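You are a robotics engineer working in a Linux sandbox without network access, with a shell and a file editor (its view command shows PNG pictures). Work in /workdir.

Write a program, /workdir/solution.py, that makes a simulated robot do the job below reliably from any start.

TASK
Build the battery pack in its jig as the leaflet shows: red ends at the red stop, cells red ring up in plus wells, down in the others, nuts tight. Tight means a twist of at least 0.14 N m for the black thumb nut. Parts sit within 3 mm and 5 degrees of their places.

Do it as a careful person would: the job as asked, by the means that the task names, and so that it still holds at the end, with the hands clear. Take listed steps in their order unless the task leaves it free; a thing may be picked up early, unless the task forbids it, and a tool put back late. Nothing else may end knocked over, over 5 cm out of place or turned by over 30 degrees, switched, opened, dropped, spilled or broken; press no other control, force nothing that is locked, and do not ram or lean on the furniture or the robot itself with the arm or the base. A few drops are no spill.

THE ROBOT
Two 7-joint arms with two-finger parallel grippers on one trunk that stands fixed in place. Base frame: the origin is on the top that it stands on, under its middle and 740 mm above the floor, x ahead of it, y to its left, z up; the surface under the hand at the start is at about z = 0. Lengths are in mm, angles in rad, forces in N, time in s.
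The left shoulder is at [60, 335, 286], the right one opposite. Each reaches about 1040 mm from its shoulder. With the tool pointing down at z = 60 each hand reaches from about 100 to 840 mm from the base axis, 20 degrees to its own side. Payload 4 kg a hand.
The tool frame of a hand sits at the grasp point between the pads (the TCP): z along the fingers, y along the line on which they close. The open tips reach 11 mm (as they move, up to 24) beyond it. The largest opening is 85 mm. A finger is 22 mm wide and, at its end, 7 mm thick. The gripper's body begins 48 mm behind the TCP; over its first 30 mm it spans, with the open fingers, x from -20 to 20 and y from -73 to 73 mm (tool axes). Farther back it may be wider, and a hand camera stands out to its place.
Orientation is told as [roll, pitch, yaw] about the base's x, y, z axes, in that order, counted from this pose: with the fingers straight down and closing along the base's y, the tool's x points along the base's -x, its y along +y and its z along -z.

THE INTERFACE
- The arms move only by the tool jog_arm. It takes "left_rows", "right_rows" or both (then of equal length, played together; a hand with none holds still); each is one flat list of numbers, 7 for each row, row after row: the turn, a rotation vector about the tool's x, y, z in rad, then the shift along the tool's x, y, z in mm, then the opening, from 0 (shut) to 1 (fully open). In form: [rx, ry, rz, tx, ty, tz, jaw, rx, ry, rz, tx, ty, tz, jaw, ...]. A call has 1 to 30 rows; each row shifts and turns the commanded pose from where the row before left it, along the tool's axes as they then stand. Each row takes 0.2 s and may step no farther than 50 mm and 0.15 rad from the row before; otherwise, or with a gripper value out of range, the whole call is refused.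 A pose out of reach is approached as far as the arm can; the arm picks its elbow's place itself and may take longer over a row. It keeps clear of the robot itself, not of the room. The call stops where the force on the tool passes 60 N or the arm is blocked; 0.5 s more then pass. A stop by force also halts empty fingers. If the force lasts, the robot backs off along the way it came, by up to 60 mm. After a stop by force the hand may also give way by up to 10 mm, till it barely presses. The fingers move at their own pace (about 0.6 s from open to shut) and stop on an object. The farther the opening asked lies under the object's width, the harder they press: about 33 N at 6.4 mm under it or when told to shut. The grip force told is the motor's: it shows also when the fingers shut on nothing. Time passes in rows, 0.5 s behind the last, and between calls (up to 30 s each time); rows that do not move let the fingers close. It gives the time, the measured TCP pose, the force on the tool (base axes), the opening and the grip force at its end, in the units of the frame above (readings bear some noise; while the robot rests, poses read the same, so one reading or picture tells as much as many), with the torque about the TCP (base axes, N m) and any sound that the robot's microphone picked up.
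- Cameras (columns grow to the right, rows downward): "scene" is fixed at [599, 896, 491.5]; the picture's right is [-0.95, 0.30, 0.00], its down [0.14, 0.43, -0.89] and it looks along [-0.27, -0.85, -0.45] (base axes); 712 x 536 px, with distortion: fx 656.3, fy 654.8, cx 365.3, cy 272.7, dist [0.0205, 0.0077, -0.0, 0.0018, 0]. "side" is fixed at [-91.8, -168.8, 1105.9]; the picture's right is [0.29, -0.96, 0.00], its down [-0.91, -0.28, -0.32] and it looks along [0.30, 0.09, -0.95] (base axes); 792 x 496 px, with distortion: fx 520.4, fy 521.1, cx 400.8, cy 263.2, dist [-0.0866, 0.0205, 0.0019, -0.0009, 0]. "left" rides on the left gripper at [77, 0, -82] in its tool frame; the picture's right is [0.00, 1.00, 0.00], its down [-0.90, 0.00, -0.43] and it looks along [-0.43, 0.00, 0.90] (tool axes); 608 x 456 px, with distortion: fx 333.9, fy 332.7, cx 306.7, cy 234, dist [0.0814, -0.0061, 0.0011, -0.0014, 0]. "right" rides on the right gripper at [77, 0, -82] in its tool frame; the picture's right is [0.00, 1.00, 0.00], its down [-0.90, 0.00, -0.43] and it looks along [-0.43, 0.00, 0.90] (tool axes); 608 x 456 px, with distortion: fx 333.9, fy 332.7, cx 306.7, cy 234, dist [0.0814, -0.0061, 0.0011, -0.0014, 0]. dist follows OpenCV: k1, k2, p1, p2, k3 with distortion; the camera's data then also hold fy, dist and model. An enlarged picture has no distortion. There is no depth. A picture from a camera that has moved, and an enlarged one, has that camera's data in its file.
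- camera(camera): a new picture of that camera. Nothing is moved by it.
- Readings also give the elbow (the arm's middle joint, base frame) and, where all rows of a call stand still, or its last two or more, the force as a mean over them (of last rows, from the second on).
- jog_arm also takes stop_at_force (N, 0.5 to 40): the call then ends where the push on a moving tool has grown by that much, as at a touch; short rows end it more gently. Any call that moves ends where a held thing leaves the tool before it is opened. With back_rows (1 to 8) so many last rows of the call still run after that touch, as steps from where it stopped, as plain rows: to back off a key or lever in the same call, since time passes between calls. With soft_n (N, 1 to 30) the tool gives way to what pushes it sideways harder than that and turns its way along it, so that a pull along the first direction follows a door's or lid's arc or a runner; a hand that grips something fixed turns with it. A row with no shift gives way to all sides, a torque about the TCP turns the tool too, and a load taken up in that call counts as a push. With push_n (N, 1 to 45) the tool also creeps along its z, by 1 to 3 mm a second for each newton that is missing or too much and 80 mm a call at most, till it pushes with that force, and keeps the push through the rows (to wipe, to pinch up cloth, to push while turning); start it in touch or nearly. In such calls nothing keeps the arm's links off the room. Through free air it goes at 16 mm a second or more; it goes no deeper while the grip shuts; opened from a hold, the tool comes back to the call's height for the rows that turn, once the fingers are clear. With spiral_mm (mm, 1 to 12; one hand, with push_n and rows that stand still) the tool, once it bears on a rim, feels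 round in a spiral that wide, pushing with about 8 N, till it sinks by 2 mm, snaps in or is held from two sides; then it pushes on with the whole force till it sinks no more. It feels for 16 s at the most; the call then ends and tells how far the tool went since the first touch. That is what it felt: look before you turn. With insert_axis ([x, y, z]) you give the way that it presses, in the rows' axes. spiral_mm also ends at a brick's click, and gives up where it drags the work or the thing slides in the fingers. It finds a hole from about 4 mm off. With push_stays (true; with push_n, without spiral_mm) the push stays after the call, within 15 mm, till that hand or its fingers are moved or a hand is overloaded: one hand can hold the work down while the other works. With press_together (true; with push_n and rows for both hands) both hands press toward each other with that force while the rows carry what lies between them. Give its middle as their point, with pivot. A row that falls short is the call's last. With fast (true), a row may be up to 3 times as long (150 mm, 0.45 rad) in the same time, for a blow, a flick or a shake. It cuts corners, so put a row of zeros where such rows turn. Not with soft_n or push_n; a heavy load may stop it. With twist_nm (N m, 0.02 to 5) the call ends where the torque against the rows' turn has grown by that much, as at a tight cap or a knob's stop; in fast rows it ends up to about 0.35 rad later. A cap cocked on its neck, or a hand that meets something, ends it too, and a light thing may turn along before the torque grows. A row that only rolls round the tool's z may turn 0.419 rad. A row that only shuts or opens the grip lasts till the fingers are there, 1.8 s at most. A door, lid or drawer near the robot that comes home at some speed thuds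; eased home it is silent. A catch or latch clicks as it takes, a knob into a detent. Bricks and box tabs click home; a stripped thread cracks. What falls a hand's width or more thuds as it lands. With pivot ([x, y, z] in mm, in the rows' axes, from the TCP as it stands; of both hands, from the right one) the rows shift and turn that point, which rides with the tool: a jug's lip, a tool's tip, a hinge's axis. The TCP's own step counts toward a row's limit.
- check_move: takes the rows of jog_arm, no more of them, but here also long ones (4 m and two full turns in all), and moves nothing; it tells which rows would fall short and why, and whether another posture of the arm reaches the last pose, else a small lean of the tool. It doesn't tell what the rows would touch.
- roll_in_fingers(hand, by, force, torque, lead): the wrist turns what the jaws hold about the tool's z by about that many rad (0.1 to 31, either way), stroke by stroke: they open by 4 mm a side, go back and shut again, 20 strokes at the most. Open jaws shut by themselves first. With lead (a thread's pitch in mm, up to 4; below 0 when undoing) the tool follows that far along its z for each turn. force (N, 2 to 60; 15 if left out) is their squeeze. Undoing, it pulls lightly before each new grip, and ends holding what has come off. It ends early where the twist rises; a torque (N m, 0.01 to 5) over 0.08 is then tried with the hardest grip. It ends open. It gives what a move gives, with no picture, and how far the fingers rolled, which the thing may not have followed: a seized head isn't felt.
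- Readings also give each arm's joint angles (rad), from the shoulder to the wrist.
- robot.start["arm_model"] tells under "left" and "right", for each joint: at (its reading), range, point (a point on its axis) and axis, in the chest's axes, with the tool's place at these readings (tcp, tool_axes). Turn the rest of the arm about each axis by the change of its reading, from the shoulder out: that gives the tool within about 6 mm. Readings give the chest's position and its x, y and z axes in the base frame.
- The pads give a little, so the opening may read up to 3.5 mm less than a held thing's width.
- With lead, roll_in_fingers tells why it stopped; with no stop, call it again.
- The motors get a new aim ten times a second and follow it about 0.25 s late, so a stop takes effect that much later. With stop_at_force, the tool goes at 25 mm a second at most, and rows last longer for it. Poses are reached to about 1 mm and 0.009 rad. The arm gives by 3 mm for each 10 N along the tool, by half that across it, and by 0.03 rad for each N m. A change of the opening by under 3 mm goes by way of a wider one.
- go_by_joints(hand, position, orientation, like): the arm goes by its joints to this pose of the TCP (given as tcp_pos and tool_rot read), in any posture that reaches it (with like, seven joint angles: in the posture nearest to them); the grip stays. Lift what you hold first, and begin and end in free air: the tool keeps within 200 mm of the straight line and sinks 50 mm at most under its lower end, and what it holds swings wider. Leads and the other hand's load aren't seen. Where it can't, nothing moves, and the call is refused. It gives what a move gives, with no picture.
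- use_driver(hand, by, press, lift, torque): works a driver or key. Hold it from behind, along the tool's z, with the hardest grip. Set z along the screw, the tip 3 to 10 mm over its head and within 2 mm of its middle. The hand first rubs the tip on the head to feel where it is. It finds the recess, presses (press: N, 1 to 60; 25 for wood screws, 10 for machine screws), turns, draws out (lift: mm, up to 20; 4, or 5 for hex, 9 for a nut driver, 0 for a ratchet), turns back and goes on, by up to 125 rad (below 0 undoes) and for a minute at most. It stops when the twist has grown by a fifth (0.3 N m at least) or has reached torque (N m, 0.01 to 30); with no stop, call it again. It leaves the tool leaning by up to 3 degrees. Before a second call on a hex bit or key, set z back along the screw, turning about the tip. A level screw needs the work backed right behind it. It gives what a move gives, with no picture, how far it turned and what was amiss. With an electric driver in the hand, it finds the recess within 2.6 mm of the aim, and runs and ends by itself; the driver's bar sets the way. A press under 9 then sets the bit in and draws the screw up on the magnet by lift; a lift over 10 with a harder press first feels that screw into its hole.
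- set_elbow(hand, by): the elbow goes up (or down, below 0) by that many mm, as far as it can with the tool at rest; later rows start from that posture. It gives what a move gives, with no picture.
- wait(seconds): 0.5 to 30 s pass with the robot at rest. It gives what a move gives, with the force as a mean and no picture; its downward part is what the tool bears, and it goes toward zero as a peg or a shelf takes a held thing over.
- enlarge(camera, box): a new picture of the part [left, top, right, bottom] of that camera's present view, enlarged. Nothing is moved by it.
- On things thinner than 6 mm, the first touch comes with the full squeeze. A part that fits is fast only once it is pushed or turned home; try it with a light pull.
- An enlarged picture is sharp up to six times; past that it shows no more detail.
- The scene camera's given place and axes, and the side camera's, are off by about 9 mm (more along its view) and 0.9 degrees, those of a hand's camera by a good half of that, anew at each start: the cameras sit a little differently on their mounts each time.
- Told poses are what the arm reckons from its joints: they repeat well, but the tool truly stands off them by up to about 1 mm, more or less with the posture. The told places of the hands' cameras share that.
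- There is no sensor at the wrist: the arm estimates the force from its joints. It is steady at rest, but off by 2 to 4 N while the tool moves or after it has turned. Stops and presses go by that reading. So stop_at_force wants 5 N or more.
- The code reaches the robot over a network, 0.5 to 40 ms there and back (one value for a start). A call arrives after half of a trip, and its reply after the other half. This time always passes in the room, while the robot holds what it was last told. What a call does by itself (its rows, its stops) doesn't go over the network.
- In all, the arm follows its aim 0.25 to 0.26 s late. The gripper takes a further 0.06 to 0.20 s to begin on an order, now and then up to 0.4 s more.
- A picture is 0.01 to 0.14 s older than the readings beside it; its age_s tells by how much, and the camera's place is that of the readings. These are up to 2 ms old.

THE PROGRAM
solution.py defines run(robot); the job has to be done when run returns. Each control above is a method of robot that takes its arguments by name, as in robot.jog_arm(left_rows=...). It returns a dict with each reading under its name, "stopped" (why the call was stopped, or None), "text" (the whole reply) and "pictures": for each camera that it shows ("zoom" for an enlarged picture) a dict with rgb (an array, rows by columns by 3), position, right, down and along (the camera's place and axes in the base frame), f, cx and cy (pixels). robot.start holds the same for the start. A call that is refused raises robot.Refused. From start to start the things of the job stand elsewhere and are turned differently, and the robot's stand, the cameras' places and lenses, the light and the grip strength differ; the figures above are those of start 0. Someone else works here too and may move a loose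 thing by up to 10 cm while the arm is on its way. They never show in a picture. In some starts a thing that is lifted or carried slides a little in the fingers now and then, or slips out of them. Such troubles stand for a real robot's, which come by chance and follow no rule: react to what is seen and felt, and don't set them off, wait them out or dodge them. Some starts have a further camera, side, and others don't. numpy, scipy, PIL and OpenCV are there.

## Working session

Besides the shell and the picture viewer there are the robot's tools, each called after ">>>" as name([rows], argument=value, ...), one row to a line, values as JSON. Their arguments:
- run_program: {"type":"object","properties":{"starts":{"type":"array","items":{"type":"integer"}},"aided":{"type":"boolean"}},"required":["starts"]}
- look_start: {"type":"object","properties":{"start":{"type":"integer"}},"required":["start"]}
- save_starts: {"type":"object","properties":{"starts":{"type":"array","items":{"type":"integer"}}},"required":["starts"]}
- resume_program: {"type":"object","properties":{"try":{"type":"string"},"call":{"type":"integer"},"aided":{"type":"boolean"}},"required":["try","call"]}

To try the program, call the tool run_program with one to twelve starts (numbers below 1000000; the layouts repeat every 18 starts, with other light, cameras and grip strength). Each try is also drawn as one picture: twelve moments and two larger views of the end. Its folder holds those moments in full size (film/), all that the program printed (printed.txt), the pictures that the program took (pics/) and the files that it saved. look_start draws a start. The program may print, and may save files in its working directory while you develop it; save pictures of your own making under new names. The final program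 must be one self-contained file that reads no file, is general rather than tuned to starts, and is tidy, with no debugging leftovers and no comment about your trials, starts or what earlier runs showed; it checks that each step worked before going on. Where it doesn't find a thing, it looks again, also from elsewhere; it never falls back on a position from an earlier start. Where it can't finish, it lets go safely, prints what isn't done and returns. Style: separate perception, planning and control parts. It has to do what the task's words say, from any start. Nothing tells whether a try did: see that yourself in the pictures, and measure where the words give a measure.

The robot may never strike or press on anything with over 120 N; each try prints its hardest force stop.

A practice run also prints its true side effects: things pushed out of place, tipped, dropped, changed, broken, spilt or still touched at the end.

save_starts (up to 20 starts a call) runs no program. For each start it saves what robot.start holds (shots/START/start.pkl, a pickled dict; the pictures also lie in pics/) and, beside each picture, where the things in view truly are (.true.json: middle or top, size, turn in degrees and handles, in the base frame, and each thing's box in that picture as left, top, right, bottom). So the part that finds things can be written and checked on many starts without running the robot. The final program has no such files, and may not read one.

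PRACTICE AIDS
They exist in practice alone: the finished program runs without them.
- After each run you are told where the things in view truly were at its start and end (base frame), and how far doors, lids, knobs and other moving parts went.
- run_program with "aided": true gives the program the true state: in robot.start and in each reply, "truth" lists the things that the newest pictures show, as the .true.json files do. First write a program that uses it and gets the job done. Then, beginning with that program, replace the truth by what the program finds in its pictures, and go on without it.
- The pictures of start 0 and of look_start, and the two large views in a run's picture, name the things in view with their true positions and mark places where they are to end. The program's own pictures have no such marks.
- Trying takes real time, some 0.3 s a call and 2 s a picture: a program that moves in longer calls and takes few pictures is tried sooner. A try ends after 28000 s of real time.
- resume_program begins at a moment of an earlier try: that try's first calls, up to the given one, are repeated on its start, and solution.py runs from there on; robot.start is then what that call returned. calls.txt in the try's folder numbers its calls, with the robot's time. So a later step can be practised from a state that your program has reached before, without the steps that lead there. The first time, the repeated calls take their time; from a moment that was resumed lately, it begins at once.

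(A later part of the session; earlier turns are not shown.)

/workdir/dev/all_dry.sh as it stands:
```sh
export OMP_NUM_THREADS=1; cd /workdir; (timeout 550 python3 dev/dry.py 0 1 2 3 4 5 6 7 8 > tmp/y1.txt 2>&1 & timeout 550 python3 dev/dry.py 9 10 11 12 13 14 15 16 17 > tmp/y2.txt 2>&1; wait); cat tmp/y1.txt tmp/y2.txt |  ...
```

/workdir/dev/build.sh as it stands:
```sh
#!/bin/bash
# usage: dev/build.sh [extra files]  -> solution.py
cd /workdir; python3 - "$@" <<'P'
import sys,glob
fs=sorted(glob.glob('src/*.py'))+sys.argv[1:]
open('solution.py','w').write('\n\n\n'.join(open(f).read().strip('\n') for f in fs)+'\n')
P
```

```bash
cd /workdir && cat src/45_detection.py
```

```text
# =============================================================================
# Perception: finding things in pictures
# =============================================================================

class Evidence:
    """For each pixel of a view: by how much each colour would explain it better than what is known."""

    def __init__(self, view, world, without=()):
        self.view = view
        self.likeness = view.odds @ LIKENESS
        self.robot = view.silhouette(solid.corners(4.0) for solid in view.robot)
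        self.taken = np.zeros_like(self.robot)
        self.expected = np.zeros(view.odds.shape, bool)
        self.expected[..., TABLE] = True
        self.expected[..., GREY:WHITE + 1] = ~view.silhouette([world.table_corners])[..., None]
        for thing in world.standing(without):
            self.explain(thing)

    def explain(self, thing):
        kind, solids = thing.kind, placed(thing.pose, thing.kind.shape.bulk)
        if kind in PLATES:
            self.expected[self.view.silhouette([solids.pop(0).corners(2.0)]), GREY] = True
        covered = self.view.silhouette(solid.corners(12.0 if kind in TALL else 1.5) for solid in solids)
        colours = kind.shape.colours[kind.shape.colours < OTHER]
        self.expected[covered] |= kind in TALL or (LIKENESS[:, colours] > 0.25).any(1)
        holes = [s for s in placed(thing.pose, kind.solids) if s.mark and s.colour in (OTHER, DARK)]
        self.expected[self.view.silhouette(hole.corners(2.0) for hole in holes), DARK] = True
        self.taken |= covered
        self.__dict__.pop("gains", None)

    def gains(self):
        gains = self.likeness - (self.view.odds * self.expected).sum(-1, keepdims=True) - np.float32(0.15)
        gains[self.taken] = np.maximum(gains[self.taken], -0.25)
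        gains[self.robot] = 0
        return np.pad(gains, ((1, 1), (1, 1), (0, 0)))

    def blobs(self, kind, world):
        """Unexplained patches of a kind's key colour: their areas, and points on them."""
        mask = (self.gains[1:-1, 1:-1, kind.key] > 0.45).astype(np.uint8)
        count, labels, stats, middles = cv2.connectedComponentsWithStats(
            cv2.morphologyEx(mask, cv2.MORPH_OPEN, np.ones((3, 3))))
        height = min(kind.key_middle[2], 40)
        for index, spot in enumerate(self.view.at_height(middles, height)):
            area = stats[index, cv2.CC_STAT_AREA] / self.view.scale(spot) ** 2
            if index and area > 0.035 * kind.key_area and depth_in(world.table, spot) > -25:
                yield area, np.argwhere(labels == index)[:, ::-1]

    def merit(self, spot, radius):
        """How openly and how steeply the view shows the table round a spot."""
        pixels = self.view.project(spot + radius * np.array([0 * X, X, Y, -X, -Y]))
        columns, rows = np.round(pixels[self.view.holds(pixels)]).astype(int).T
        return (~self.robot[rows, columns]).sum() / 5 * unit(self.view.eye - spot)[2]

    def sample(self, kind, poses):
        """Where a kind's surface patches fall at each pose, and how much of the picture each covers."""
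        view, surface = self.view, kind.surface
        frames = (inv(view.pose) @ poses).astype(np.float32)
        points = frames[:, :3, :3] @ surface.points.T.astype(np.float32) + frames[:, :3, 3:]
        normals = frames[:, :3, :3] @ surface.normals.T.astype(np.float32)
        depths = np.maximum(points[:, 2], 30)
        shares = np.maximum(-(points * normals).sum(1), 0) * surface.areas.astype(np.float32) / depths ** 3
        columns, rows = (np.clip(points[:, k] / depths * view.focal[k] + view.centre[k] + 1.5, 0, view.size[k] + 1)
                         .astype(np.int32) for k in (0, 1))
        return rows, columns, shares

    def score(self, kind, poses, near):
        """The area, at the distance of near, that a kind explains at each pose."""
        rows, columns, shares = self.sample(kind, poses)
        depth = self.view.focal[0] / self.view.scale(near)
        return (self.gains[rows, columns, kind.surface.colours] * shares).sum(1) * depth ** 2

    def match(self, kind, where):
        """Which shares of a kind at a pose lie open to view, and show their own colour there."""
        rows, columns, shares = (found[0] for found in self.sample(kind, where[None]))
        shares = shares / max(shares.sum(), 1e-12)
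        agree = self.gains[rows, columns, kind.surface.colours] > 0.15
        return shares @ (agree | np.pad(~self.taken & ~self.robot, 1)[rows, columns]), shares @ agree


def trial_poses(kind, up, view, pixels, levels, random):
    """Poses with that side up in which a kind's key colour falls on a patch of pixels."""
    keys = kind.surface.points[kind.surface.colours == kind.key]
    count = 24 if kind.round and abs(up[2]) else 144 if kind.size < 100 else 288
    blend = (np.arange(count) % 4 / 3)[:, None]
    batches = []
    for level in levels:
        rest = shift(0, 0, level) @ kind.resting(up)
        poses = np.tile(rest, (count, 1, 1))
        poses[:, :3] = spins(2, np.arange(count) * 2 * PI / count) @ rest[:3]
        anchors, targets = (points[random.integers(len(points), size=count)] for points in (keys, pixels))
        anchors = kind.key_middle + blend * (anchors - kind.key_middle)
        targets = pixels.mean(0) + blend * (targets - pixels.mean(0))
        anchors = np.einsum("nij,nj->ni", poses[:, :3, :3], anchors) + poses[:, :3, 3]
        poses[:, :2, 3] += (view.at_height(targets, anchors[:, 2:]) - anchors)[:, :2]
        batches.append(poses)
    return np.vstack(batches)


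def climb(kind, start, score, random, rounds, reach):
    """Improves a pose by trying many small changes of it; returns its score and the pose."""
    upright = kind not in PARTS
    arms = carry(start, kind.skin) - carry(start, kind.middle)
    for stride in reach * 0.72 ** np.arange(rounds):
        axes = start[:3, :3]
        levers = np.sqrt((np.cross(arms[:, None], axes.T) ** 2).sum(2).mean(0))
        steps = random.normal(size=(40, 6)) * stride * (random.random((40, 6)) < 0.6)
        steps[:, 3:] = np.clip(steps[:, 3:] / np.maximum(levers, 25), -0.3, 0.3) @ axes.T
        steps *= (1, 1, 0, 0, 0, 1) if upright else (1, 1, 0.6, 0.6, 0.6, 1)
        steps[0] = 0
        middle = carry(start, kind.middle)

        def changed(by):
            poses = np.tile(start, (len(by), 1, 1))
            poses[:, :3, 3] -= middle
            poses[:, :3] = Rotation.from_rotvec(by[:, 3:]).as_matrix() @ poses[:, :3]
            poses[:, :3, 3] += middle + by[:, :3]
            return poses

        order = np.argsort(-score(changed(steps)))
        finalists = changed(np.array([steps[order[:count]].mean(0) for count in (1, 3, 8)]))
        scores = score(finalists)
        start = finalists[scores.argmax()]
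    return scores.max(), start


def search(kind, batches, levels, evidence, random):
    """For each batch of trial poses that shows promise, the pose near them that explains the views best."""
    near = (batches[0] @ np.r_[kind.middle, 1])[:, :3].mean(0)
    ups = np.array([twin[:3, :3] @ up for up in kind.ups for twin in kind.twins])
    hull = kind.skin[::3].T

    def score(poses):
        lean = 1 - (poses[:, 2, :3] @ ups.T).max(1)
        afloat = np.abs((poses[:, 2, :3] @ hull).min(1) + poses[:, 2, 3] - np.c_[levels]).min(0)
        found = sum(e.score(kind, poses, near) for e in evidence) / len(evidence)
        return found / kind.face - (0.5 if kind.size > 100 else 1.5) * lean - 0.02 * np.maximum(afloat - 2, 0)

    reach, found = 4 + kind.size / 25, []
    scores = [score(trials) for trials in batches]
    for trials, values in zip(batches, scores):
        if values.max() < max(map(np.max, scores)) - 0.35 and trials is not batches[0]:
            continue
        starts = []
        for index in np.argsort(-values)[:60]:
            if len(starts) < 4 and not any(kind.alike(trials[index], old, 25 + kind.size / 8, 0.5) for old in starts):
                starts.append(trials[index])
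        climbed = sorted((climb(kind, start, score, random, 5, reach) for start in starts), key=lambda c: -c[0])
        rivals = [c for c in climbed[1:] if c[0] > climbed[0][0] - 0.2
                  and not kind.alike(c[1], climbed[0][1], 10 + kind.size / 20, 0.6) and kind is not NUT]
        found += [climb(kind, start, score, random, 8, reach / 2) for value, start in climbed[:1] + rivals[:1]
                  if value > -0.1]
    return [(value, where) for value, where in found
            if value > max(f[0] for f in found) - (0.5 if kind is NUT else 0.25)]


def bore_contrast(nut, view):
    """By how much a nut's bore is darker than all of the face round it, as a log ratio."""
    def ring(radius):
        return np.array([radius * ray_of(k * PI / 5) for k in range(10)])

    middles = np.vstack([np.zeros(3), ring(0.8), ring(1.6)]) + 11 * Z
    points = middles[:, None] + np.vstack([np.zeros(3), ring(5.8)])
    pixels = view.project(carry(nut.pose, points)).astype(np.float32)
    logs = np.log(cv2.remap(view.blurred(0.7), pixels, None, cv2.INTER_CUBIC).clip(0).mean(2) + 3)
    return max(0.0, (logs[:, 1:].min(1) - logs[:, 0] - 0.5 * np.ptp(logs[:, 1:], axis=1)).max())


def refit(thing, views, world, span):
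    """Fits a thing's edges to views, lying flat if what is under it allows that; returns the fit's support."""
    kind, others = thing.kind, world.solids([thing])
    for view in views:
        view.blockers = Shape(view.robot + others)

    def fitted(start, spread):
        guess, cameras = Guess(kind.shape, start, spread), [view.pose for view in views]
        fit([guess], views, span)
        for view, camera in zip(views, cameras):
            view.pose = camera
        return guess

    flat = (6, 6, 0.3, 0.002, 0.002, 0.1)
    best = fitted(thing.pose, (6, 6, 5, 0.12, 0.12, 0.1) if kind in PARTS else flat)
    if kind in PARTS:
        least, bearing = best.support - 0.1, world.grounded(thing, best.pose, views[-1].eye)
        rests = [(rest, flat) for start in (bearing, thing.pose) if (rest := world.laid_flat(thing, start)) is not None]
        rests = rests[:1] + [(bearing, (6, 6, 0.4, 0.06, 0.06, 0.1))]
        best = next((guess for guess in itertools.starmap(fitted, rests) if guess.support > least), best)
    thing.pose = kind.unspun(best.pose)
    return best.support


def shows(thing, evidence, least=0.55):
    """Whether enough of a thing lies open to view, and mostly in its own colours."""
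    open_share, agreeing = np.sum([e.match(thing.kind, thing.pose) for e in evidence], axis=0)
    return open_share > 0.45 and agreeing > least * open_share


def appraise(thing, score, evidence, world):
    """Fits a thing to the evidence, and tells how much speaks for it there."""
    views = [e.view for e in evidence]
    worth = min(score, 0.8) + 1.5 * refit(thing, views, world, 4.0) - 0.15 * (thing.pose[2, 2] < 0.7)
    worth -= 0.08 * max(0, -2 - thing.skin[:, 2].min())
    if thing.kind is NUT:
        bore = min(1.0, 3 * max(bore_contrast(thing, view) for view in views))
        worth += bore - 0.65 if thing.pose[2, 2] > 0.7 else -0.35
    return worth


def candidates(kind, view, pixels, evidence, world, random):
    """Things of a kind that may lie on a patch of pixels, each with its worth."""
    levels = world.levels(view, pixels.mean(0)) + [18] * (kind is BOARD) if kind in PARTS else [0]
    batches = [trial_poses(kind, up, view, pixels, levels, random) for up in kind.ups]
    for score, where in search(kind, batches, levels, evidence, random):
        thing = Thing(kind, where)
        if score > 0.1 and shows(thing, evidence) and (kind not in PARTS or not world.buried(thing)):
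            yield appraise(thing, score, evidence, world), thing


def detect(world, views, kinds, eager=False):
    """Adds to the world the missing things of these kinds that the views show."""
    random = np.random.default_rng(len(world.things))
    evidence = [Evidence(view, world) for view in views] if world.missing(kinds) else []
    for kind in world.missing(kinds):
        least = (1.35 if kind in PARTS else 0.7) - 0.25 * eager
        known = None
        while known != len(world.things) and world.missing([kind]):
            known, found = len(world.things), []
            tried = [spot for phantom, spot in world.phantoms if phantom is kind]
            blobs = sorted(((abs(math.log(area / (0.3 * kind.key_area))), pixels, e) for e in evidence
                            for area, pixels in e.blobs(kind, world)), key=lambda blob: blob[0])
            budget = len(tried) + (36 if kind is NUT else 12)
            for _, pixels, seen_in in blobs:
                spot = seen_in.view.at_height(pixels.mean(0), min(kind.key_middle[2], 40))
                if len(tried) < budget and all(norm((spot - old)[:2]) > 8 + kind.size / 12 for old in tried):
                    tried.append(spot)
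                    best = sorted(evidence, key=lambda e: -e.merit(spot, kind.size / 2))[:3]
                    best = [e for e in best if e is seen_in or e.merit(spot, kind.size / 2) > 0.25] or [seen_in]
                    found += [(*c, best) for c in candidates(kind, seen_in.view, pixels, best, world, random)]
            for worth, thing, best in sorted(found, key=lambda f: -f[0]):
                if (worth > least and world.missing([kind]) and shows(thing, best, 0.3)
                        and (kind not in PARTS or not world.buried(thing))):
                    world.things.append(thing)
                    for e in evidence:
                        e.explain(thing)


def presence(thing, view, world, without=()):
    """Which share of a thing lies open to a view, and how much of that shows in its colours, give or take 3 mm."""
    surface = thing.kind.surface
    points = carry(thing.pose, surface.points)
    rays = unit(points - view.eye)
    shares = np.maximum(-(rays * (surface.normals @ thing.pose[:3, :3].T)).sum(1), 0) * surface.areas
    shares /= shares.sum()
    hidden = Shape(view.robot + world.solids([thing, *without])).cast(view.eye, rays, 2.0)[0]
    shares *= (hidden > np.linalg.norm(points - view.eye, axis=1) - 4) & (rays @ view.pose[:3, 2] > 0.3)
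    shares *= view.holds(view.project(points), 8)
    best = 0.0
    for dx, dy in itertools.product((0, -3, 3), repeat=2):
        columns, rows = np.round(np.clip(view.project(points + (dx, dy, 0)), 0, view.size - 1)).astype(int).T
        best = max(best, shares @ ((view.odds[rows, columns] * LIKENESS.T[surface.colours]).sum(1) > 0.25))
    return shares.sum(), best / max(shares.sum(), 1e-9)


def review(world, view, focus=None):
    """Forgets the loose parts that a view shows to be gone, and fits those near the focus anew."""
    for thing in world.loose():
        open_share, agreeing = presence(thing, view, world)
        steep = unit(view.eye - thing.middle)[2] > 0.6
        if open_share > 0.4 and agreeing < 0.45 and steep:
            world.things.remove(thing)
            world.lost_at = thing.middle
        elif open_share > 0.6 and focus is not None and np.linalg.norm(thing.skin - focus, axis=1).min() < 110:
            before = thing.pose
            if refit(thing, [view], world, 5.0) < 0.55:
                thing.pose = before


def confirm(thing, view, world):
    """Looks hard at a thing that is to be picked: corrects its pose, or forgets it. Tells whether it is there."""
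    kind, evidence = thing.kind, [Evidence(view, world, [thing])]
    world.things.remove(thing)
    keys = carry(thing.pose, kind.surface.points[kind.surface.colours == kind.key])
    rivals = list(candidates(kind, view, view.project(keys), evidence, world, np.random.default_rng(0)))
    score = evidence[0].score(kind, thing.pose[None], thing.middle)[0] / kind.face
    worth, best = max(rivals + [(appraise(thing, score, evidence, world) + 0.1, thing)], key=lambda rival: rival[0])
    if worth < 1.3:
        world.phantoms.append((kind, thing.middle))
        return False
    thing.pose = best.pose
    world.things.append(thing)
    return True


def held_guess(kind, where, tool):
    return Guess(kind.shape, where, (4, 0.6, 4, 0.015, 0.08, 0.015), tool)


def slid_poses(kind, where, tool, view, world):
    """Poses that a held part may have slid to: the likeliest by its colours, then a coarse grid."""
    def slid(angles, xs, zs):
        return [tool @ shift(x, 0, z) @ turn(Y, angle) @ inv(tool) @ where
                for angle, x, z in itertools.product(angles, xs, zs)]

    most = 0.9 if kind.size < 100 else 0.54
    slides = np.array(slid(np.linspace(-most, most, 13), np.arange(-15, 16, 3), np.arange(-6, 19, 3)))
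    found = []
    for index in np.argsort(-Evidence(view, world).score(kind, slides, carry(where, kind.middle)))[:100]:
        if len(found) < 3 and not any(kind.alike(slides[index], other, 4, 0.15) for other in found):
            found.append(slides[index])
    return found + slid((0, most / 4, -most / 4), (0, -8, 8), (8, 16, 0))


def locate_held(part, tool, view, world):
    """The fit of a held part in a view of the holding hand's own camera."""
    view.wobble, view.blockers = (0.05, 0.0002), Shape(view.robot)

    def fitted(start):
        guess = held_guess(part.kind, start, tool)
        fit([guess], [view], 4.0)
        agreeing = presence(Thing(part.kind, guess.pose), view, world)[1]
        return guess.support + agreeing, guess

    worth, first = fitted(part.pose)
    found = [(worth + 0.08, first)]
    for start in slid_poses(part.kind, part.pose, tool, view, world) if worth < 1.62 else []:
        worth, rival = fitted(start)
        if rival.support > first.support + 0.05:
            found.append((worth, rival))
            if worth > 1.75:
                break
    return max(found, key=lambda entry: entry[0])[1]


def locate_on_base(guesses, slot, views, world):
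    """Fits a part together with the base of its slot, from one guess after the other
    till one fits well; returns the best fits of the part and of the base."""
    things, shape = world.base(slot)
    level = shift(*things[0].pose[:2, 3], JIG_FLOOR * (slot.base is CASE)) @ turn(Z, heading(things[0].pose))
    cameras, found = [view.pose for view in views], []
    for part in guesses:
        for view, camera in zip(views, cameras):
            view.pose, view.blockers = camera, Shape(view.robot + world.solids(things + [slot.thing]))
        base = Guess(shape, level, (1.5, 1.5, 0.8, 0.002, 0.002, 0.01))
        fit([part, base], views, 3.5)
        if min(part.support, base.support) < 0.8:
            fit([part, base], views, 3.5)
        found.append((part.support + base.support + 0.06 * (not found), part, base))
        if part.support > 0.72:
            break
    return max(found, key=lambda entry: entry[0])[1:]
```

```bash
cd /workdir && ls dev/quick dev/fake dev/halt dev/resume 2>&1; dev/build.sh dev/hook.py && bash dev/all_dry.sh
```

```text
ls: cannot access 'dev/quick': No such file or directory
ls: cannot access 'dev/fake': No such file or directory
ls: cannot access 'dev/halt': No such file or directory
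ls: cannot access 'dev/resume': No such file or directory
 1 0 DONE 14s case:r > cell:l > cell:l > cell:l > cell:l H > cell:l H > cell:r H > frame:l > link:l > link:l > link:l/31 DOWN/45 link:r > board:l > cover:l > nut:r > nut:r > T T {'route': 5, 'swing': 335}
 1 1 DONE 28s frame:l DOWN cell:l/36 DOWN/45 case:l > cell:l > cell:l > cell:l > cell:l H > cell:l H > cell:l H > frame:r > link:l > link:r > link:r/17 > board:l > cover:l > nut:r/30 DOWN/29 nut:r > nut:r/30 DOWN/29 nut:l > T T {'grasp': 5, 'set_down': 6, 'route': 6, 'swing': 346, 'supply': 12, 'viewpoint': 6, 'handover': 7}
 1 2 DONE 27s case:r > cell:r > cell:l > cell:l > cell:l H > cell:l H > cell:r H > frame:r > link:l > link:l > link:r/19 >/15 board:l > cover:l > nut:r > nut:r/30 DOWN/29 nut:r > T T {'grasp': 6, 'supply': 13, 'route': 7, 'swing': 348, 'viewpoint': 5, 'handover': 8}
 1 3 DONE 21s case:r > cell:l > cell:l > cell:l > cell:l H > cell:r H > cell:l/14 H > frame:r > link:l > link:r > link:l/44 DOWN/45 link:r > board:l > cover:l > nut:r > nut:r/15 DOWN/14 nut:r > T T {'supply': 7, 'route': 8, 'swing': 345, 'viewpoint': 7}
 1 4 DONE 24s case:l > cell:l > cell:l > cell:l > cell:l H > cell:l H > cell:l H > frame:r > link:l > link:r/14 >/15 link:l/30!14 >/30 board:l > cover:r > nut:r > nut:l/14 DOWN/14 nut:l > T T {'supply': 8, 'route': 10, 'swing': 330, 'viewpoint': 9, 'handover': 6}
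 1 5 DONE 120s case:l/13 >/15 cell:l > cell:l > cell:r > cell:r/14 H > cell:r/14 H > cell:r/15 H > frame:l/14 >/15 link:l > link:l > link:r/29 >/30 board:l/15 >/14 cover:r > nut:l > nut:l > T T {'supply': 105, 'swing': 329, 'handover': 111}
 1 6 DONE 77s frame:r DOWN case:r > cell:r > cell:r > cell:l > cell:l H > cell:r DOWN cell:l H > cell:r/15 RRT3 H > frame:l > link:l > link:l > link:l > board:r > cover:r > nut:r/29 DOWN/29 nut:r > nut:r/29!14 DOWN/29 nut:r > T T {'grasp': 10, 'set_down': 18, 'route': 5, 'swing': 386, 'supply': 45, 'handover': 39}
 1 7 DONE 15s link:l DOWN case:r > cell:l > cell:l > cell:l > cell:l H > cell:r H > cell:l H > frame:r > link:r > link:r > link:r > board:l > cover:l > nut:r > nut:r > T T {'route': 6, 'swing': 346, 'viewpoint': 5}
 1 8 DONE 20s case:r > cell:l > cell:l > cell:l > cell:r H > cell:r H > cell:l H > frame:l > link:l > link:r > link:r > board:l > cover:l > nut:r > nut:l/44 DOWN/45 nut:r > T T {'supply': 7, 'route': 5, 'swing': 335, 'viewpoint': 4, 'handover': 6}
 1 9 DONE 21s frame:l DOWN case:r > cell:l > cell:l > cell:l > cell:l H > cell:l H > cell:l H > frame:r > link:l > link:l > link:l/45 DOWN/45 link:l/29 DOWN/49 link:l > board:l > cover:l > nut:l > nut:r/30 DOWN/29 nut:r > T T {'grasp': 4, 'route': 5, 'swing': 378, 'supply': 8, 'handover': 5}
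 1 10 DONE 25s link:l DOWN case:l > cell:l > cell:l > cell:l > cell:l H RRT3 > cell:r H > cell:l H > frame:l > link:l > link:l > link:l > board:l > cover:r > nut:r > nut:l/15 DOWN/14 nut:l > T T {'grasp': 8, 'route': 7, 'swing': 329, 'supply': 11, 'viewpoint': 5}
 1 11 DONE 39s frame:l DOWN case:r > cell:r > cell:r > cell:l > cell:l H > cell:r H > cell:l H > frame:r > link:l/14 >/15 link:l/14 >/15 link:r/29 >/30 board:r!9 > cover:r > nut:r > nut:l > T T {'grasp': 4, 'route': 9, 'swing': 336, 'supply': 17, 'viewpoint': 8, 'handover': 20}
 1 12 DONE 16s link:r/15 DOWN/14 case:r > cell:l > cell:l > cell:l > cell:l H > cell:l H > cell:l/15 H > frame:r > link:r > link:l > link:l/14 >/15 board:l > cover:l > nut:r > nut:r/14 DOWN/14 nut:r > T T {'swing': 315, 'supply': 6}
 1 13 DONE 19s link:r DOWN case:l > cell:l > cell:l > cell:l > cell:l H > cell:l H RRT2 > cell:r/15 H > frame:r > link:r > link:l > link:l > board:l > cover:l > nut:r/14 DOWN/14 nut:r > nut:r/15 DOWN/14 nut:r > T T {'grasp': 5, 'route': 4, 'swing': 411, 'supply': 9}
 1 14 DONE 33s cell:l DOWN case:l > cell:l > cell:l > cell:l > cell:l H > cell:l H > cell:r H > frame:r > link:l > link:l > link:r/14 >/15 board:l RRT2 > cover:l > nut:l > nut:l/29 DOWN/29 nut:r > T T {'route': 11, 'swing': 357, 'supply': 10, 'viewpoint': 10, 'handover': 13}
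 1 15 DONE 25s link:l DOWN case:l > cell:l > cell:l > cell:l > cell:l H > cell:l H > cell:r H > frame:l/16 > link:l > link:r > link:r > board:l > cover:l/17 >/14 nut:r/30 RRT2 DOWN/29 nut:r > nut:l/44 DOWN/45 nut:r > T T {'set_down': 5, 'route': 8, 'swing': 363, 'supply': 9, 'viewpoint': 7, 'handover': 4}
 1 16 DONE 25s frame:r DOWN case:r > cell:r > cell:l > cell:l > cell:l H > cell:l H > cell:l/15 H RRT2 > frame:r > link:l > link:l > link:l/14!14 >/14 board:l > cover:l > nut:l/15 > nut:l/14 DOWN/14 nut:l > T T {'route': 5, 'swing': 357, 'supply': 14, 'handover': 13}
 1 17 DONE 19s case:r > cell:r > cell:r > cell:r > cell:l H > cell:r H > cell:l H > frame:r > link:l/14 >/14 link:l > link:l/30 DOWN/49 link:r > board:r > cover:r/12 >/14 nut:r > nut:l > T T {'supply': 5, 'route': 6, 'swing': 359, 'viewpoint': 5, 'handover': 7}
```

>>> run_program(starts=[31,32,33,35])

```text
start 31: the program ran to its end; ended at 1611 s after 915 calls; force stops 0; side effects: none; picture: runs/024_start31/film.png
truly, at the start (base frame, mm): cell case middle [291.0, -203.0, 60.0], turned -94.0 degrees; white cell frame middle [172.0, 107.0, 9.0], turned 91.0 degrees; green balance board middle [220.0, -169.0, 23.0], turned 91.0 degrees; blue pack cover middle [87.0, -192.0, 15.0], turned 160.0 degrees; red-ringed cell middle [338.0, 516.0, 41.0], turned -149.0 degrees; red-ringed cell middle [273.0, 434.0, 41.0], turned -94.0 degrees; red-ringed cell middle [314.0, 362.0, 41.0], turned 28.0 degrees; red-ringed cell middle [399.0, 524.0, 41.0], turned -47.0 degrees; red-ringed cell middle [391.0, 451.0, 41.0], turned -123.0 degrees; red-ringed cell middle [414.0, 148.0, 35.0], turned 156.0 degrees; orange cell link middle [520.0, 500.0, 7.0], turned -76.0 degrees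; orange cell link middle [278.0, 488.0, 13.0], turned -9.0 degrees; orange cell link middle [305.0, 146.0, 15.0], turned 122.0 degrees; black thumb nut middle [179.0, 440.0, 12.0], turned 88.0 degrees; black thumb nut middle [139.0, 244.0, 6.0], turned 46.0 degrees; leaflet middle [581.0, 61.0, 133.0], turned -82.0 degrees
truly, at the end (base frame, mm): cell case middle [310.0, 140.0, 62.0], turned -90.0 degrees; white cell frame middle [310.0, 140.0, 77.0], turned 90.0 degrees; green balance board middle [310.0, 140.0, 101.0], turned -90.0 degrees; blue pack cover middle [310.0, 140.0, 99.0], turned 90.0 degrees; red-ringed cell middle [310.0, 178.0, 47.0], turned 140.0 degrees; red-ringed cell middle [310.0, 203.0, 47.0], turned 143.0 degrees; red-ringed cell middle [310.0, 153.0, 47.0], turned 10.0 degrees; red-ringed cell middle [310.0, 103.0, 47.0], turned -2.0 degrees; red-ringed cell middle [310.0, 128.0, 47.0], turned 162.0 degrees; red-ringed cell middle [310.0, 78.0, 47.0], turned 152.0 degrees; orange cell link middle [310.0, 141.0, 89.0], turned -90.0 degrees; orange cell link middle [311.0, 190.0, 89.0], turned -90.0 degrees; orange cell link middle [310.0, 91.0, 89.0], turned 90.0 degrees; black thumb nut middle [310.0, 224.0, 115.0], turned 95.0 degrees; black thumb nut middle [310.0, 56.0, 115.0], turned -174.0 degrees
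the nut at the white end: the fingers did not shut on the thumb nut
the nut at the white end: the thumb nut is not where it was
UNDONE [] clock 1610.8

start 32: the program ran to its end; ended at 1536 s after 859 calls; force stops 0; side effects: none; picture: runs/024_start32/film.png
truly, at the start (base frame, mm): cell case middle [425.0, 119.0, 60.0], turned 124.0 degrees; white cell frame middle [153.0, 162.0, 9.0], turned 77.0 degrees; green balance board middle [345.0, -133.0, 23.0], turned 92.0 degrees; blue pack cover middle [194.0, -179.0, 14.0], turned -167.0 degrees; red-ringed cell middle [395.0, 540.0, 41.0], turned -90.0 degrees; red-ringed cell middle [362.0, 407.0, 41.0], turned 69.0 degrees; red-ringed cell middle [359.0, 316.0, 43.0], turned 137.0 degrees; red-ringed cell middle [468.0, 569.0, 41.0], turned -171.0 degrees; red-ringed cell middle [465.0, 470.0, 41.0], turned -90.0 degrees; red-ringed cell middle [429.0, 332.0, 35.0], turned 110.0 degrees; orange cell link middle [490.0, 342.0, 7.0], turned -146.0 degrees; orange cell link middle [477.0, 248.0, 7.0], turned 6.0 degrees; orange cell link middle [277.0, 385.0, 13.0], turned 121.0 degrees; black thumb nut middle [324.0, 505.0, 12.0], turned 109.0 degrees; black thumb nut middle [130.0, 462.0, 6.0], turned 33.0 degrees; cell holder middle [360.0, 470.0, 11.0], turned -90.0 degrees
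truly, at the end (base frame, mm): cell case middle [360.0, 190.0, 62.0], turned -90.0 degrees; white cell frame middle [360.0, 190.0, 77.0], turned 90.0 degrees; green balance board middle [360.0, 190.0, 101.0], turned -90.0 degrees; blue pack cover middle [360.0, 190.0, 99.0], turned -90.0 degrees; red-ringed cell middle [360.0, 227.0, 47.0], turned -154.0 degrees; red-ringed cell middle [360.0, 152.0, 47.0], turned 9.0 degrees; red-ringed cell middle [361.0, 252.0, 47.0], turned 11.0 degrees; red-ringed cell middle [360.0, 202.0, 47.0], turned -119.0 degrees; red-ringed cell middle [360.0, 177.0, 47.0], turned -129.0 degrees; red-ringed cell middle [360.0, 127.0, 47.0], turned 93.0 degrees; orange cell link middle [360.0, 140.0, 89.0], turned -90.0 degrees; orange cell link middle [361.0, 190.0, 89.0], turned 89.0 degrees; orange cell link middle [361.0, 240.0, 89.0], turned 90.0 degrees; black thumb nut middle [360.0, 106.0, 115.0], turned 180.0 degrees; black thumb nut middle [360.0, 274.0, 115.0], turned 69.0 degrees
link 1: the cell link slipped from the left hand
UNDONE [] clock 1536.4

start 33: the program ran to its end; ended at 1806 s after 1017 calls; force stops 0; side effects: none; picture: runs/024_start33/film.png
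truly, at the start (base frame, mm): cell case middle [425.0, -188.0, 60.0], turned -60.0 degrees; white cell frame middle [265.0, -16.0, 13.0], turned -38.0 degrees; green balance board middle [323.0, -237.0, 23.0], turned 98.0 degrees; blue pack cover middle [201.0, -258.0, 13.0], turned -99.0 degrees; red-ringed cell middle [468.0, 523.0, 35.0], turned 125.0 degrees; red-ringed cell middle [327.0, 324.0, 41.0], turned -150.0 degrees; red-ringed cell middle [413.0, 271.0, 41.0], turned 115.0 degrees; red-ringed cell middle [453.0, 471.0, 41.0], turned -27.0 degrees; red-ringed cell middle [547.0, 383.0, 10.0], turned -89.0 degrees; red-ringed cell middle [467.0, 199.0, 35.0], turned -164.0 degrees; orange cell link middle [419.0, 186.0, 7.0], turned 82.0 degrees; orange cell link middle [234.0, 279.0, 13.0], turned -86.0 degrees; orange cell link middle [213.0, 174.0, 7.0], turned -60.0 degrees; black thumb nut middle [102.0, 399.0, 6.0], turned 143.0 degrees; black thumb nut middle [132.0, 328.0, 6.0], turned 81.0 degrees; pack parts holder middle [357.0, -232.0, 9.0], turned -82.0 degrees
truly, at the end (base frame, mm): cell case middle [360.0, 90.0, 62.0], turned -90.0 degrees; white cell frame middle [361.0, 90.0, 77.0], turned -90.0 degrees; green balance board middle [361.0, 90.0, 101.0], turned -90.0 degrees; blue pack cover middle [361.0, 90.0, 99.0], turned -90.0 degrees; red-ringed cell middle [360.0, 102.0, 47.0], turned -92.0 degrees; red-ringed cell middle [360.0, 152.0, 47.0], turned -158.0 degrees; red-ringed cell middle [360.0, 27.0, 47.0], turned 60.0 degrees; red-ringed cell middle [361.0, 78.0, 47.0], turned -101.0 degrees; red-ringed cell middle [360.0, 53.0, 47.0], turned 56.0 degrees; red-ringed cell middle [360.0, 127.0, 47.0], turned -139.0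 degrees; orange cell link middle [361.0, 140.0, 89.0], turned -90.0 degrees; orange cell link middle [360.0, 40.0, 89.0], turned -90.0 degrees; orange cell link middle [361.0, 90.0, 89.0], turned -90.0 degrees; black thumb nut middle [360.0, 174.0, 115.0], turned 107.0 degrees; black thumb nut middle [360.0, 6.0, 115.0], turned 142.0 degrees; pack parts holder middle [357.0, -232.0, 9.0], turned -82.0 degrees
the case in the jig: the fingers did not shut on the cell link
the case in the jig: the cell link lies otherwise than it seemed
the case in the jig: the cell link lies otherwise than it seemed
the case in the jig: the cell link has to be taken in another way
a cell, ring down, in well 4: the cell slipped from the left hand
UNDONE [] clock 1806.1

start 35: the program ran to its end; ended at 1846 s after 1007 calls; force stops 0; side effects: none; picture: runs/024_start35/film.png
truly, at the start (base frame, mm): cell case middle [489.0, -403.0, 54.0], turned 74.0 degrees; white cell frame middle [330.0, -717.0, 15.0], turned -149.0 degrees; green balance board middle [219.0, -608.0, 23.0], turned 81.0 degrees; blue pack cover middle [97.0, -571.0, 15.0], turned 120.0 degrees; red-ringed cell middle [440.0, 16.0, 41.0], turned 29.0 degrees; red-ringed cell middle [388.0, -6.0, 41.0], turned -168.0 degrees; red-ringed cell middle [483.0, -243.0, 35.0], turned -18.0 degrees; red-ringed cell middle [568.0, 59.0, 10.0], turned -95.0 degrees; red-ringed cell middle [488.0, -61.0, 41.0], turned 151.0 degrees; red-ringed cell middle [535.0, -260.0, 35.0], turned -113.0 degrees; orange cell link middle [299.0, -189.0, 7.0], turned -73.0 degrees; orange cell link middle [229.0, -185.0, 7.0], turned -63.0 degrees; orange cell link middle [210.0, -244.0, 7.0], turned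 86.0 degrees; black thumb nut middle [255.0, 82.0, 12.0], turned 118.0 degrees; black thumb nut middle [101.0, -96.0, 6.0], turned 135.0 degrees; pack parts holder middle [253.0, -613.0, 9.0], turned -99.0 degrees
truly, at the end (base frame, mm): cell case middle [360.0, -310.0, 62.0], turned -90.0 degrees; white cell frame middle [360.0, -310.0, 77.0], turned -90.0 degrees; green balance board middle [360.0, -310.0, 101.0], turned -90.0 degrees; blue pack cover middle [360.0, -310.0, 99.0], turned -90.0 degrees; red-ringed cell middle [360.0, -248.0, 47.0], turned 55.0 degrees; red-ringed cell middle [360.0, -298.0, 47.0], turned -33.0 degrees; red-ringed cell middle [360.0, -372.0, 47.0], turned -24.0 degrees; red-ringed cell middle [360.0, -347.0, 47.0], turned 146.0 degrees; red-ringed cell middle [360.0, -272.0, 47.0], turned 132.0 degrees; red-ringed cell middle [360.0, -322.0, 47.0], turned -128.0 degrees; orange cell link middle [360.0, -260.0, 89.0], turned 90.0 degrees; orange cell link middle [360.0, -310.0, 89.0], turned 90.0 degrees; orange cell link middle [361.0, -360.0, 89.0], turned -90.0 degrees; black thumb nut middle [360.0, -394.0, 114.0], turned -146.0 degrees; black thumb nut middle [360.0, -226.0, 115.0], turned 24.0 degrees; pack parts holder middle [253.0, -613.0, 9.0], turned -99.0 degrees
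a cell, ring down, in well 4: the cell has slid in the fingers
link 1: the fingers did not shut on the cell link
link 2: the cell link slipped from the left hand
link 3: no hand can take the cell link
link 3: the fingers did not shut on the cell link
link 3: the cell link lies otherwise than it seemed
link 3: the cell link lies otherwise than it seemed
link 3: the cell link lies otherwise than it seemed
link 3: the cell link lies otherwise than it seemed
UNDONE [] clock 1845.9
```

```bash
cd /workdir && for s in 31 32 33 35; do echo == $s; python3 dev/odd.py runs/024_start$s | cut -c1-200; done
```

```text
== 31
== 32
== 33
== 35
```

```bash
cd /workdir && cat dev/odd.py; for s in 31 32 33 35; do echo == $s; python3 dev/odd.py 024_start$s | cut -c1-200; done
```

```text
# python3 dev/odd.py RUN : only the notable lines of a log
import sys,re,glob
for d in sorted(glob.glob(f'/workdir/runs/{sys.argv[1]}*')):
    print('==',d.split('/')[-1]); ctx=''; step=''; seq=[]
    def flush():
        global seq
        if seq: print('     ',' '.join(seq)); seq=[]
    for l in open(d+'/log.txt',errors='replace'):
        m=re.match(r' *(\d+) +(\d+) +(.*)',l)
        if not m:
            if not l.startswith('      .'): print(l.rstrip()[:200])
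            continue
        c,t,s=m.groups(); w=s.split()[0] if s.split() else ''
        if w in('pick','insert','set_down','hand_over','tighten','find','look_at'):
            step=s; k=re.match(r'pick (?:\w+ )*(\w+)@.*\^(\d+) (.).*/(\d+) op',s)
            seq.append(f"{k[1]}{'^'+k[2] if int(k[2])>8 else ''}:{k[3]}{'/'+k[4] if int(k[4])>8 else ''}" if k else {'insert':'>','set_down':'DOWN','hand_over':'H','tighten':'T'}.get(w,w)); continue
        if w.startswith(('check_','sight_')): ctx=w; continue
        odd=w in('SETBACK','END','FAKE','BUG') or (w=='!' and 'changed by as much' not in s)
        if w=='fit':
            sups=[float(x) for x in re.findall(r'sup ([\d.]+)',s)]; v=[[float(x) for x in q.split()] for q in re.findall(r'\[(.*?)\]',s)]
            odd=min(sups)<0.62 or any(max(map(abs,q[:3]))>3.5 for q in v)
        if w=='height':
            h=float(s.split()[3]); odd=abs(h-3.3*('nut' in step))>(0.5 if 'nut' in step else 1.3) or 'nut' in step
        if w=='->' and ctx=='sight_seat':
            q=re.findall(r'\[(.*?)\]',s); v=[float(x) for x in q[0].split()] if q else None
            odd=not v or max(abs(v[0]),abs(v[1]))>1.3 or (abs(v[2])>1.5 and 'nut' not in step)
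        if odd:
            flush(); s=re.sub(r'; the commanded pose.*?(\{|$)',' ',s).replace('hand out of reach, approached as far as the arm can','')
            print(c,t,f'({ctx})' if w in('fit','->') else '',re.sub(r' +',' ',s)[:210],('| '+step[:70]) if w=='SETBACK' else '')
== 31
== 024_start31
      find link:r DOWN case:l > cell:l > cell:l > cell:l > cell:l H > cell:l H > cell:l/15 H > frame:r > link:r > link:l > link:l > board:l > cover:l > nut:r/15 DOWN nut:r >
759 1055  height over seat 3.9 [-0.5 2.1 0.8] 
761 1118  ! roll_in_fingers None {'fingers rolled': 15.01} 
762 1179  ! roll_in_fingers None {'fingers rolled': 14.486} 
      nut:l/30
780 1199  SETBACK the fingers did not shut on the thumb nut | grip < grip < pick < fetch | pick thumb nut@[178.7 439.   11.4]^0 left[184. 445.  35.]/30 op42
      nut:l/30
786 1211 (check_target) fit sup 0.05/5 [-0.2 0.6 -0. 0. -0. -0. ] cam [ 0. -0. 0. -0. 0. 0.] 
786 1211  SETBACK the thumb nut is not where it was | check_target < pick < fetch | pick thumb nut@[178.5 439.4  11.7]^0 left[186. 442.  35.]/30 op42
      find nut:l/15 DOWN nut:r >
858 1311  height over seat 3.8 [-1. 1. 1.] 
860 1372  ! roll_in_fingers None {'fingers rolled': 15.01} 
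861 1442  ! roll_in_fingers None {'fingers rolled': 15.01} 
      T
877 1496  ! roll_in_fingers the twist at the wrist rose to the torque asked for {'fingers rolled': 6.894} 
      T
893 1567  ! roll_in_fingers the twist at the wrist rose to the torque asked for {'fingers rolled': 5.358} 
      T
909 1602  ! roll_in_fingers the twist at the wrist rose to the torque asked for {'fingers rolled': 0.035} 
915 1611  END [] cpu 208 
== 32
== 024_start32
      find cell:l DOWN case:l > cell:l > cell:l > cell:l > cell:l H > cell:l H > cell:r H > frame:r > link:l >
486 697  ! go_by_joints stopped (left hand): the held thing left the tool } 
486 697  SETBACK the cell link slipped from the left hand | after < swing_to < <genexpr> < travel < insert < deliver | insert left[359. 140. 114.]/2 op20 link 1
      find link:l > link:r > link:r/15 > board:l > cover:l > nut:l >
725 1020  height over seat 4.0 [-0.7 0.3 0.7] 
727 1082  ! roll_in_fingers None {'fingers rolled': 15.01} 
728 1150  ! roll_in_fingers None {'fingers rolled': 15.01} 
      nut:r/30 DOWN nut:r >
802 1254  height over seat 4.0 [-0.4 -1.1 0.7] 
804 1315  ! roll_in_fingers None {'fingers rolled': 15.01} 
805 1384  ! roll_in_fingers None {'fingers rolled': 15.01} 
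      T
821 1451  ! roll_in_fingers the twist at the wrist rose to the torque asked for {'fingers rolled': 9.25} 
      T
838 1499  ! roll_in_fingers the twist at the wrist rose to the torque asked for {'fingers rolled': 2.705} 
      T
852 1525  ! roll_in_fingers the twist at the wrist rose to the torque asked for {'fingers rolled': 0.017} 
859 1536  END [] cpu 201 
== 33
== 024_start33
      find link^15:l/31
88 184  SETBACK the fingers did not shut on the cell link | grip < grip < pick < fetch | pick cell link@[419.9 185.2  11. ]^15 left[421. 178.  39.]/31 op34
      link^22:l/23
94 202  SETBACK the cell link lies otherwise than it seemed | renewed < pick < fetch | pick cell link@[419.7 182.7  13.2]^22 left[419. 179.  42.]/23 op34
      link^180:r/30
101 219  SETBACK the cell link lies otherwise than it seemed | renewed < pick < fetch | pick cell link@[420.3 184.9   7.5]^180 right[414. 186.  26.]/30 op62
      link^85:r
112 238  SETBACK the cell link has to be taken in another way | pick < fetch | pick cell link@[419.1 186.1   7.6]^85 right[418. 186.  24.]/5 op54
      link^96:l/9
120 255 (check_target) fit sup 0.60/126 [-0.3 0.1 0.1 -0. 0. -2. ] cam [ 0. -0. -0.1 0. -0.1 0. ] 
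      DOWN cell:l DOWN case:l > cell:l
221 383 (check_target) fit sup 0.47/98 [ 0.3 -0.3 0.1 -4.1 -2.7 83.2] cam [-0. 0. -0. -0. -0. -0.] 
      > cell:l > cell:l > cell^90:l H > cell:l
407 614 (check_again) fit sup 0.55/256 [ -0.1 0.2 0. 1.5 1.1 -58.2] cam [ 0. 0.1 -0. 0.1 -0.1 -0. ] 
412 621  SETBACK the cell slipped from the left hand | after < rows < jog < move < pick < fetch | pick cell@[468.6 524.3  35. ]^0 left[469. 524.  70.]/0 op43
413 622  ! jog_arm stopped in row 1 (left hand): the held thing left the tool } 
      find cell:l H > cell:r H
499 755 (check_grip) fit sup 0.56/79 [ -1.2 7.7 4.3 -12.1 -5.7 30.7] cam [ 0. -0. -0. -0. 0. -0.] 
      > frame^17:l/17 > link:r > link:r > link^90:l/45 DOWN link:l > board:l > cover^9:l/17 > nut:l/45 DOWN nut:r >
884 1290  height over seat 3.9 [-0.3 0.5 -0.6] 
886 1352  ! roll_in_fingers None {'fingers rolled': 15.01} 
887 1413  ! roll_in_fingers None {'fingers rolled': 14.312} 
      nut:l/45
910 1442 (check_grip) fit sup 0.75/64 [ -3.3 -8.7 -2.7 74.2 -31.4 0.5] cam [-0. 0. 0. 0. 0. -0.] 
      DOWN nut:l
930 1474 (check_target) fit sup 0.23/23 [-0.9 -2.5 -0. 0. -0. 0. ] cam [ 0. 0. 0. 0. -0. -0.] 
      >
959 1512  height over seat 3.8 [-0.2 1.5 2.4] 
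961 1575  ! roll_in_fingers None {'fingers rolled': 15.01} 
962 1644  ! roll_in_fingers None {'fingers rolled': 15.01} 
      T
973 1666 (sight_nut) fit sup 0.35/38 [ 0.1 -1.9 0. 0.9 -0.5 -0. ] cam [-0. 0. -0. 0. 0. 0.] 
979 1703  ! roll_in_fingers the twist at the wrist rose to the torque asked for {'fingers rolled': 6.51} 
      T
993 1755  ! roll_in_fingers the twist at the wrist rose to the torque asked for {'fingers rolled': 6.72} 
      T
1010 1794  ! roll_in_fingers the twist at the wrist rose to the torque asked for {'fingers rolled': 0.192} 
1017 1806  END [] cpu 213 
== 35
== 024_start35
      find case:r > cell:r > cell:r
159 259 (check_again) fit sup 0.58/275 [ -0. -0.1 -0. -1.6 -1. -31.7] cam [-0. -0. -0. 0.1 0. 0. ] 
      > cell:r > cell^90:l H > cell:r
300 437 (check_target) fit sup 0.55/117 [-0.2 0.2 -0. 3.1 3.9 9.6] cam [ 0. -0. 0. -0. -0. -0.] 
303 440 (check_again) fit sup 0.53/244 [-0.1 0.2 0. 1.4 1.1 26.7] cam [ 0. 0. 0. -0.1 -0.1 0. ] 
      H >
346 519  SETBACK the cell has slid in the fingers | align < insert < deliver | insert left[ 361. -297.   83.]/0 op29 a cell, ring down, in well 4
      > cell:l H > frame:r > link:l/15
479 705  SETBACK the fingers did not shut on the cell link | grip < grip < pick < fetch | pick cell link@[ 228.8 -186.2    6.3]^0 left[ 229. -187.   33.]/15 op3
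      link:l/15 > link:l
537 790  SETBACK the cell link slipped from the left hand | after < rows < jog < move < pick < fetch | pick cell link@[ 254.9 -247.9    6.1]^0 left[ 255. -248.   31.]/0 op34
      find link:l > look_at
591 858  SETBACK no hand can take the cell link | fetch | look_at cell link@[ 300.4 -183.7   -2.7]^91
      link:l
599 873 (check_again) fit sup 0.61/292 [-0.3 0.7 0. -0.3 0.8 0.3] cam [-0.1 0.2 0. 0.4 0.1 -0. ] 
608 883 (check_grip) fit sup 0.70/105 [ 1.9 -5.7 5. -328.7 -101. -9.6] cam [-0. 0. -0. 0. 0. 0.] 
      DOWN link^23:l
633 911  SETBACK the fingers did not shut on the cell link | grip < grip < pick < fetch | pick cell link@[160.9 -21.3  20.4]^23 left[158. -19.  48.]/8 op34
      link^10:l
639 921 (check_target) fit sup 0.52/132 [ 2.1 2. -0. -0. -0. -128.3] cam [-0. -0. 0. -0. 0. 0.] 
639 921  SETBACK the cell link lies otherwise than it seemed | renewed < pick < fetch | pick cell link@[156.  -13.1  10.2]^10 left[155. -10.  37.]/5 op34
      link^92:l/32
645 934  SETBACK the cell link lies otherwise than it seemed | renewed < pick < fetch | pick cell link@[151.3 -18.2   7.8]^92 left[157. -13.  29.]/32 op62
      link:r
651 949  SETBACK the cell link lies otherwise than it seemed | renewed < pick < fetch | pick cell link@[153.8 -16.7   6.2]^0 right[154. -17.  31.]/0 op34
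      link^180:r/45
655 958  SETBACK the cell link lies otherwise than it seemed | renewed < pick < fetch | pick cell link@[152.1 -15.6   7.4]^180 right[163. -10.  25.]/45 op62
      link^86:r DOWN link^90:l DOWN link^90:r/30 DOWN link:r > board:r > cover:r/13 >
866 1266  height over seat 1.6 [-0.2 0. -0.2] 
      nut:r >
907 1329  height over seat 3.1 [ 0.6 0.2 -1.2] 
909 1391  ! roll_in_fingers None {'fingers rolled': 14.835} 
910 1460  ! roll_in_fingers None {'fingers rolled': 15.01} 
      nut:l >
950 1518  height over seat 3.4 [-1.2 0.4 1.9] 
952 1580  ! roll_in_fingers None {'fingers rolled': 15.01} 
953 1649  ! roll_in_fingers None {'fingers rolled': 15.01} 
      T
969 1708  ! roll_in_fingers the twist at the wrist rose to the torque asked for {'fingers rolled': 7.121} 
      T
984 1777  ! roll_in_fingers it turns too hard, or the strokes slip, at about 0.13 N m {'fingers rolled': 5.76} 
985 1804  ! roll_in_fingers the twist at the wrist rose to the torque asked for {'fingers rolled': 3.159} 
      T
1000 1836  ! roll_in_fingers the twist at the wrist rose to the torque asked for {'fingers rolled': 0.035} 
1007 1846  END [] cpu 228 
```

```bash
cd /workdir && awk '$1>=70 && $1<=125' runs/024_start33/log.txt | cut -c1-190; ls runs/024_start33/o00[89]* runs/024_start33/o01[012]*; cat dev/ov.py
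```

```text
  73    131   find leaflet,jig
  73    131     -> None 68s
  73    131  WORLD leaflet@[646.7  56.8 100. ]^0 bin@[680.9 673.3  35.1]^0 cell holder@[366.  370.7   4.3]^0 parts holder@[ 356.9 -232.2    2.7]^0 jig@[360.8  89.9   5.8]^0 cell case@[ 425.6
  73    131  mounts [ -3.4  -3.1 -12.3  -2.8   6.8  -8.2] [ -4.5  -1.1  -5.7 -11.5   6.3  -2.6]
  73    131  pick cell link@[419.9 185.2  11. ]^15 left[421. 178.  39.]/31 op34
  77    174   check_target left cell link@[419.9 185.2  11. ]^15
  80    175      fit sup 0.74/125 [ 0.  -0.   0.1  2.2 -2.8  0.3] cam [-0.  0. -0. -0.  0.  0.]
  80    175      -> cell link@[419.7 182.6  13.1]^21
  81    177   check_again left cell link@[419.7 182.6  13.1]^21 
  83    178      fit sup 0.62/251 [ 0.  -0.1  0.1 -0.4 -1.1  0.1] cam [-0.  -0.1 -0.  -0.1  0.1  0. ]
  83    178      -> cell link@[419.7 182.7  13.2]^22
  88    184      shut 34.8 of 12.0
  88    184  SETBACK the fingers did not shut on the cell link | grip < grip < pick < fetch
  90    191  pick cell link@[419.7 182.7  13.2]^22 left[419. 179.  42.]/23 op34
  91    201   check_target left cell link@[419.7 182.7  13.2]^22
  94    202      fit sup 0.79/181 [  0.   -0.2   0.2  75.3 -15.1   4.1] cam [-0.   0.  -0.1  0.   0.  -0. ]
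  94    202      -> cell link@[420.3 184.9   7.5]^180
  94    202  SETBACK the cell link lies otherwise than it seemed | renewed < pick < fetch
  94    202  pick cell link@[420.3 184.9   7.5]^180 right[414. 186.  26.]/30 op62
  98    218   check_target right cell link@[420.3 184.9   7.5]^180
 101    219      fit sup 0.70/131 [  0.3   1.   -0.1  84.9 -10.7  50.5] cam [-0.  -0.   0.1 -0.  -0.1 -0. ]
 101    219      -> cell link@[419.1 186.1   7.6]^85
 101    219  SETBACK the cell link lies otherwise than it seemed | renewed < pick < fetch
 104    227  pick cell link@[419.1 186.1   7.6]^85 right[418. 186.  24.]/5 op54
 106    234   check_target right cell link@[419.1 186.1   7.6]^85
 109    235      fit sup 0.71/150 [  0.1  -0.1   0.1 -10.8  -3.2   3.1] cam [-0.   0.  -0.1 -0.  -0.1 -0. ]
 109    235      -> cell link@[418.7 186.3   7. ]^96
 110    238   check_again right cell link@[418.7 186.3   7. ]^96 
 112    238      fit sup 0.79/328 [-0.2  0.  -0.2 -0.   1.6  0.2] cam [ 0.   0.   0.2  0.   0.  -0.1]
 112    238      -> cell link@[418.5 186.1   6.8]^96
 112    238  SETBACK the cell link has to be taken in another way | pick < fetch
 113    243  pick cell link@[418.5 186.1   6.8]^96 left[420. 186.  26.]/9 op62
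 117    254   check_target left cell link@[418.5 186.1   6.8]^96
 120    255      fit sup 0.60/126 [-0.3  0.1  0.1 -0.   0.  -2. ] cam [ 0.  -0.  -0.1  0.  -0.1  0. ]
 120    255      -> cell link@[419.  186.2   7.7]^95
 121    257   check_again left cell link@[419.  186.2   7.7]^95 
 123    258      fit sup 0.74/334 [-0.  -0.1 -0.1 -3.6 -2.5  1.3] cam [ 0.   0.   0.2  0.  -0.1 -0.1]
 123    258      -> cell link@[418.7 185.8   6.8]^95
runs/024_start33/o0080_check_target.jpg
runs/024_start33/o0083_check_again.jpg
runs/024_start33/o0094_check_target.jpg
runs/024_start33/o0101_check_target.jpg
runs/024_start33/o0109_check_target.jpg
runs/024_start33/o0112_check_again.jpg
runs/024_start33/o0120_check_target.jpg
runs/024_start33/o0123_check_again.jpg
# python3 dev/ov.py RUN call call ... : stack overlays into tmp/a.png
import sys,glob,cv2,numpy as np
d=sys.argv[1] if sys.argv[1][0]=='/' else glob.glob(f'/workdir/runs/{sys.argv[1]}*')[0]
tiles=[]
for c in sys.argv[2:]:
    c,*which=c.split(':')
    im=cv2.imread(sorted(glob.glob(f'{d}/o{int(c):04d}_*.jpg'))[0]); n=round(im.shape[1]/608); w=im.shape[1]//n
    for k in (map(int,which[0]) if which else range(n)):
        t=cv2.resize(im[:,k*w:(k+1)*w],(608,454)); cv2.putText(t,f'{c}:{k}',(4,16),0,.55,(0,0,255),2); tiles.append(t)
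cols=3 if len(tiles)!=4 else 2; cols=min(cols,len(tiles))
tiles+=[tiles[0]*0]*(-len(tiles)%cols)
M=np.vstack([np.hstack(tiles[i:i+cols]) for i in range(0,len(tiles),cols)])
if M.shape[1]>1500: M=cv2.resize(M,None,fx=.8,fy=.8,interpolation=cv2.INTER_AREA)
cv2.imwrite('/workdir/tmp/a.png',M)
```

```bash
cd /workdir && python3 dev/ov.py 024_start33 80 83:1 94 101 109 112:1
```

```text
(no output)
```

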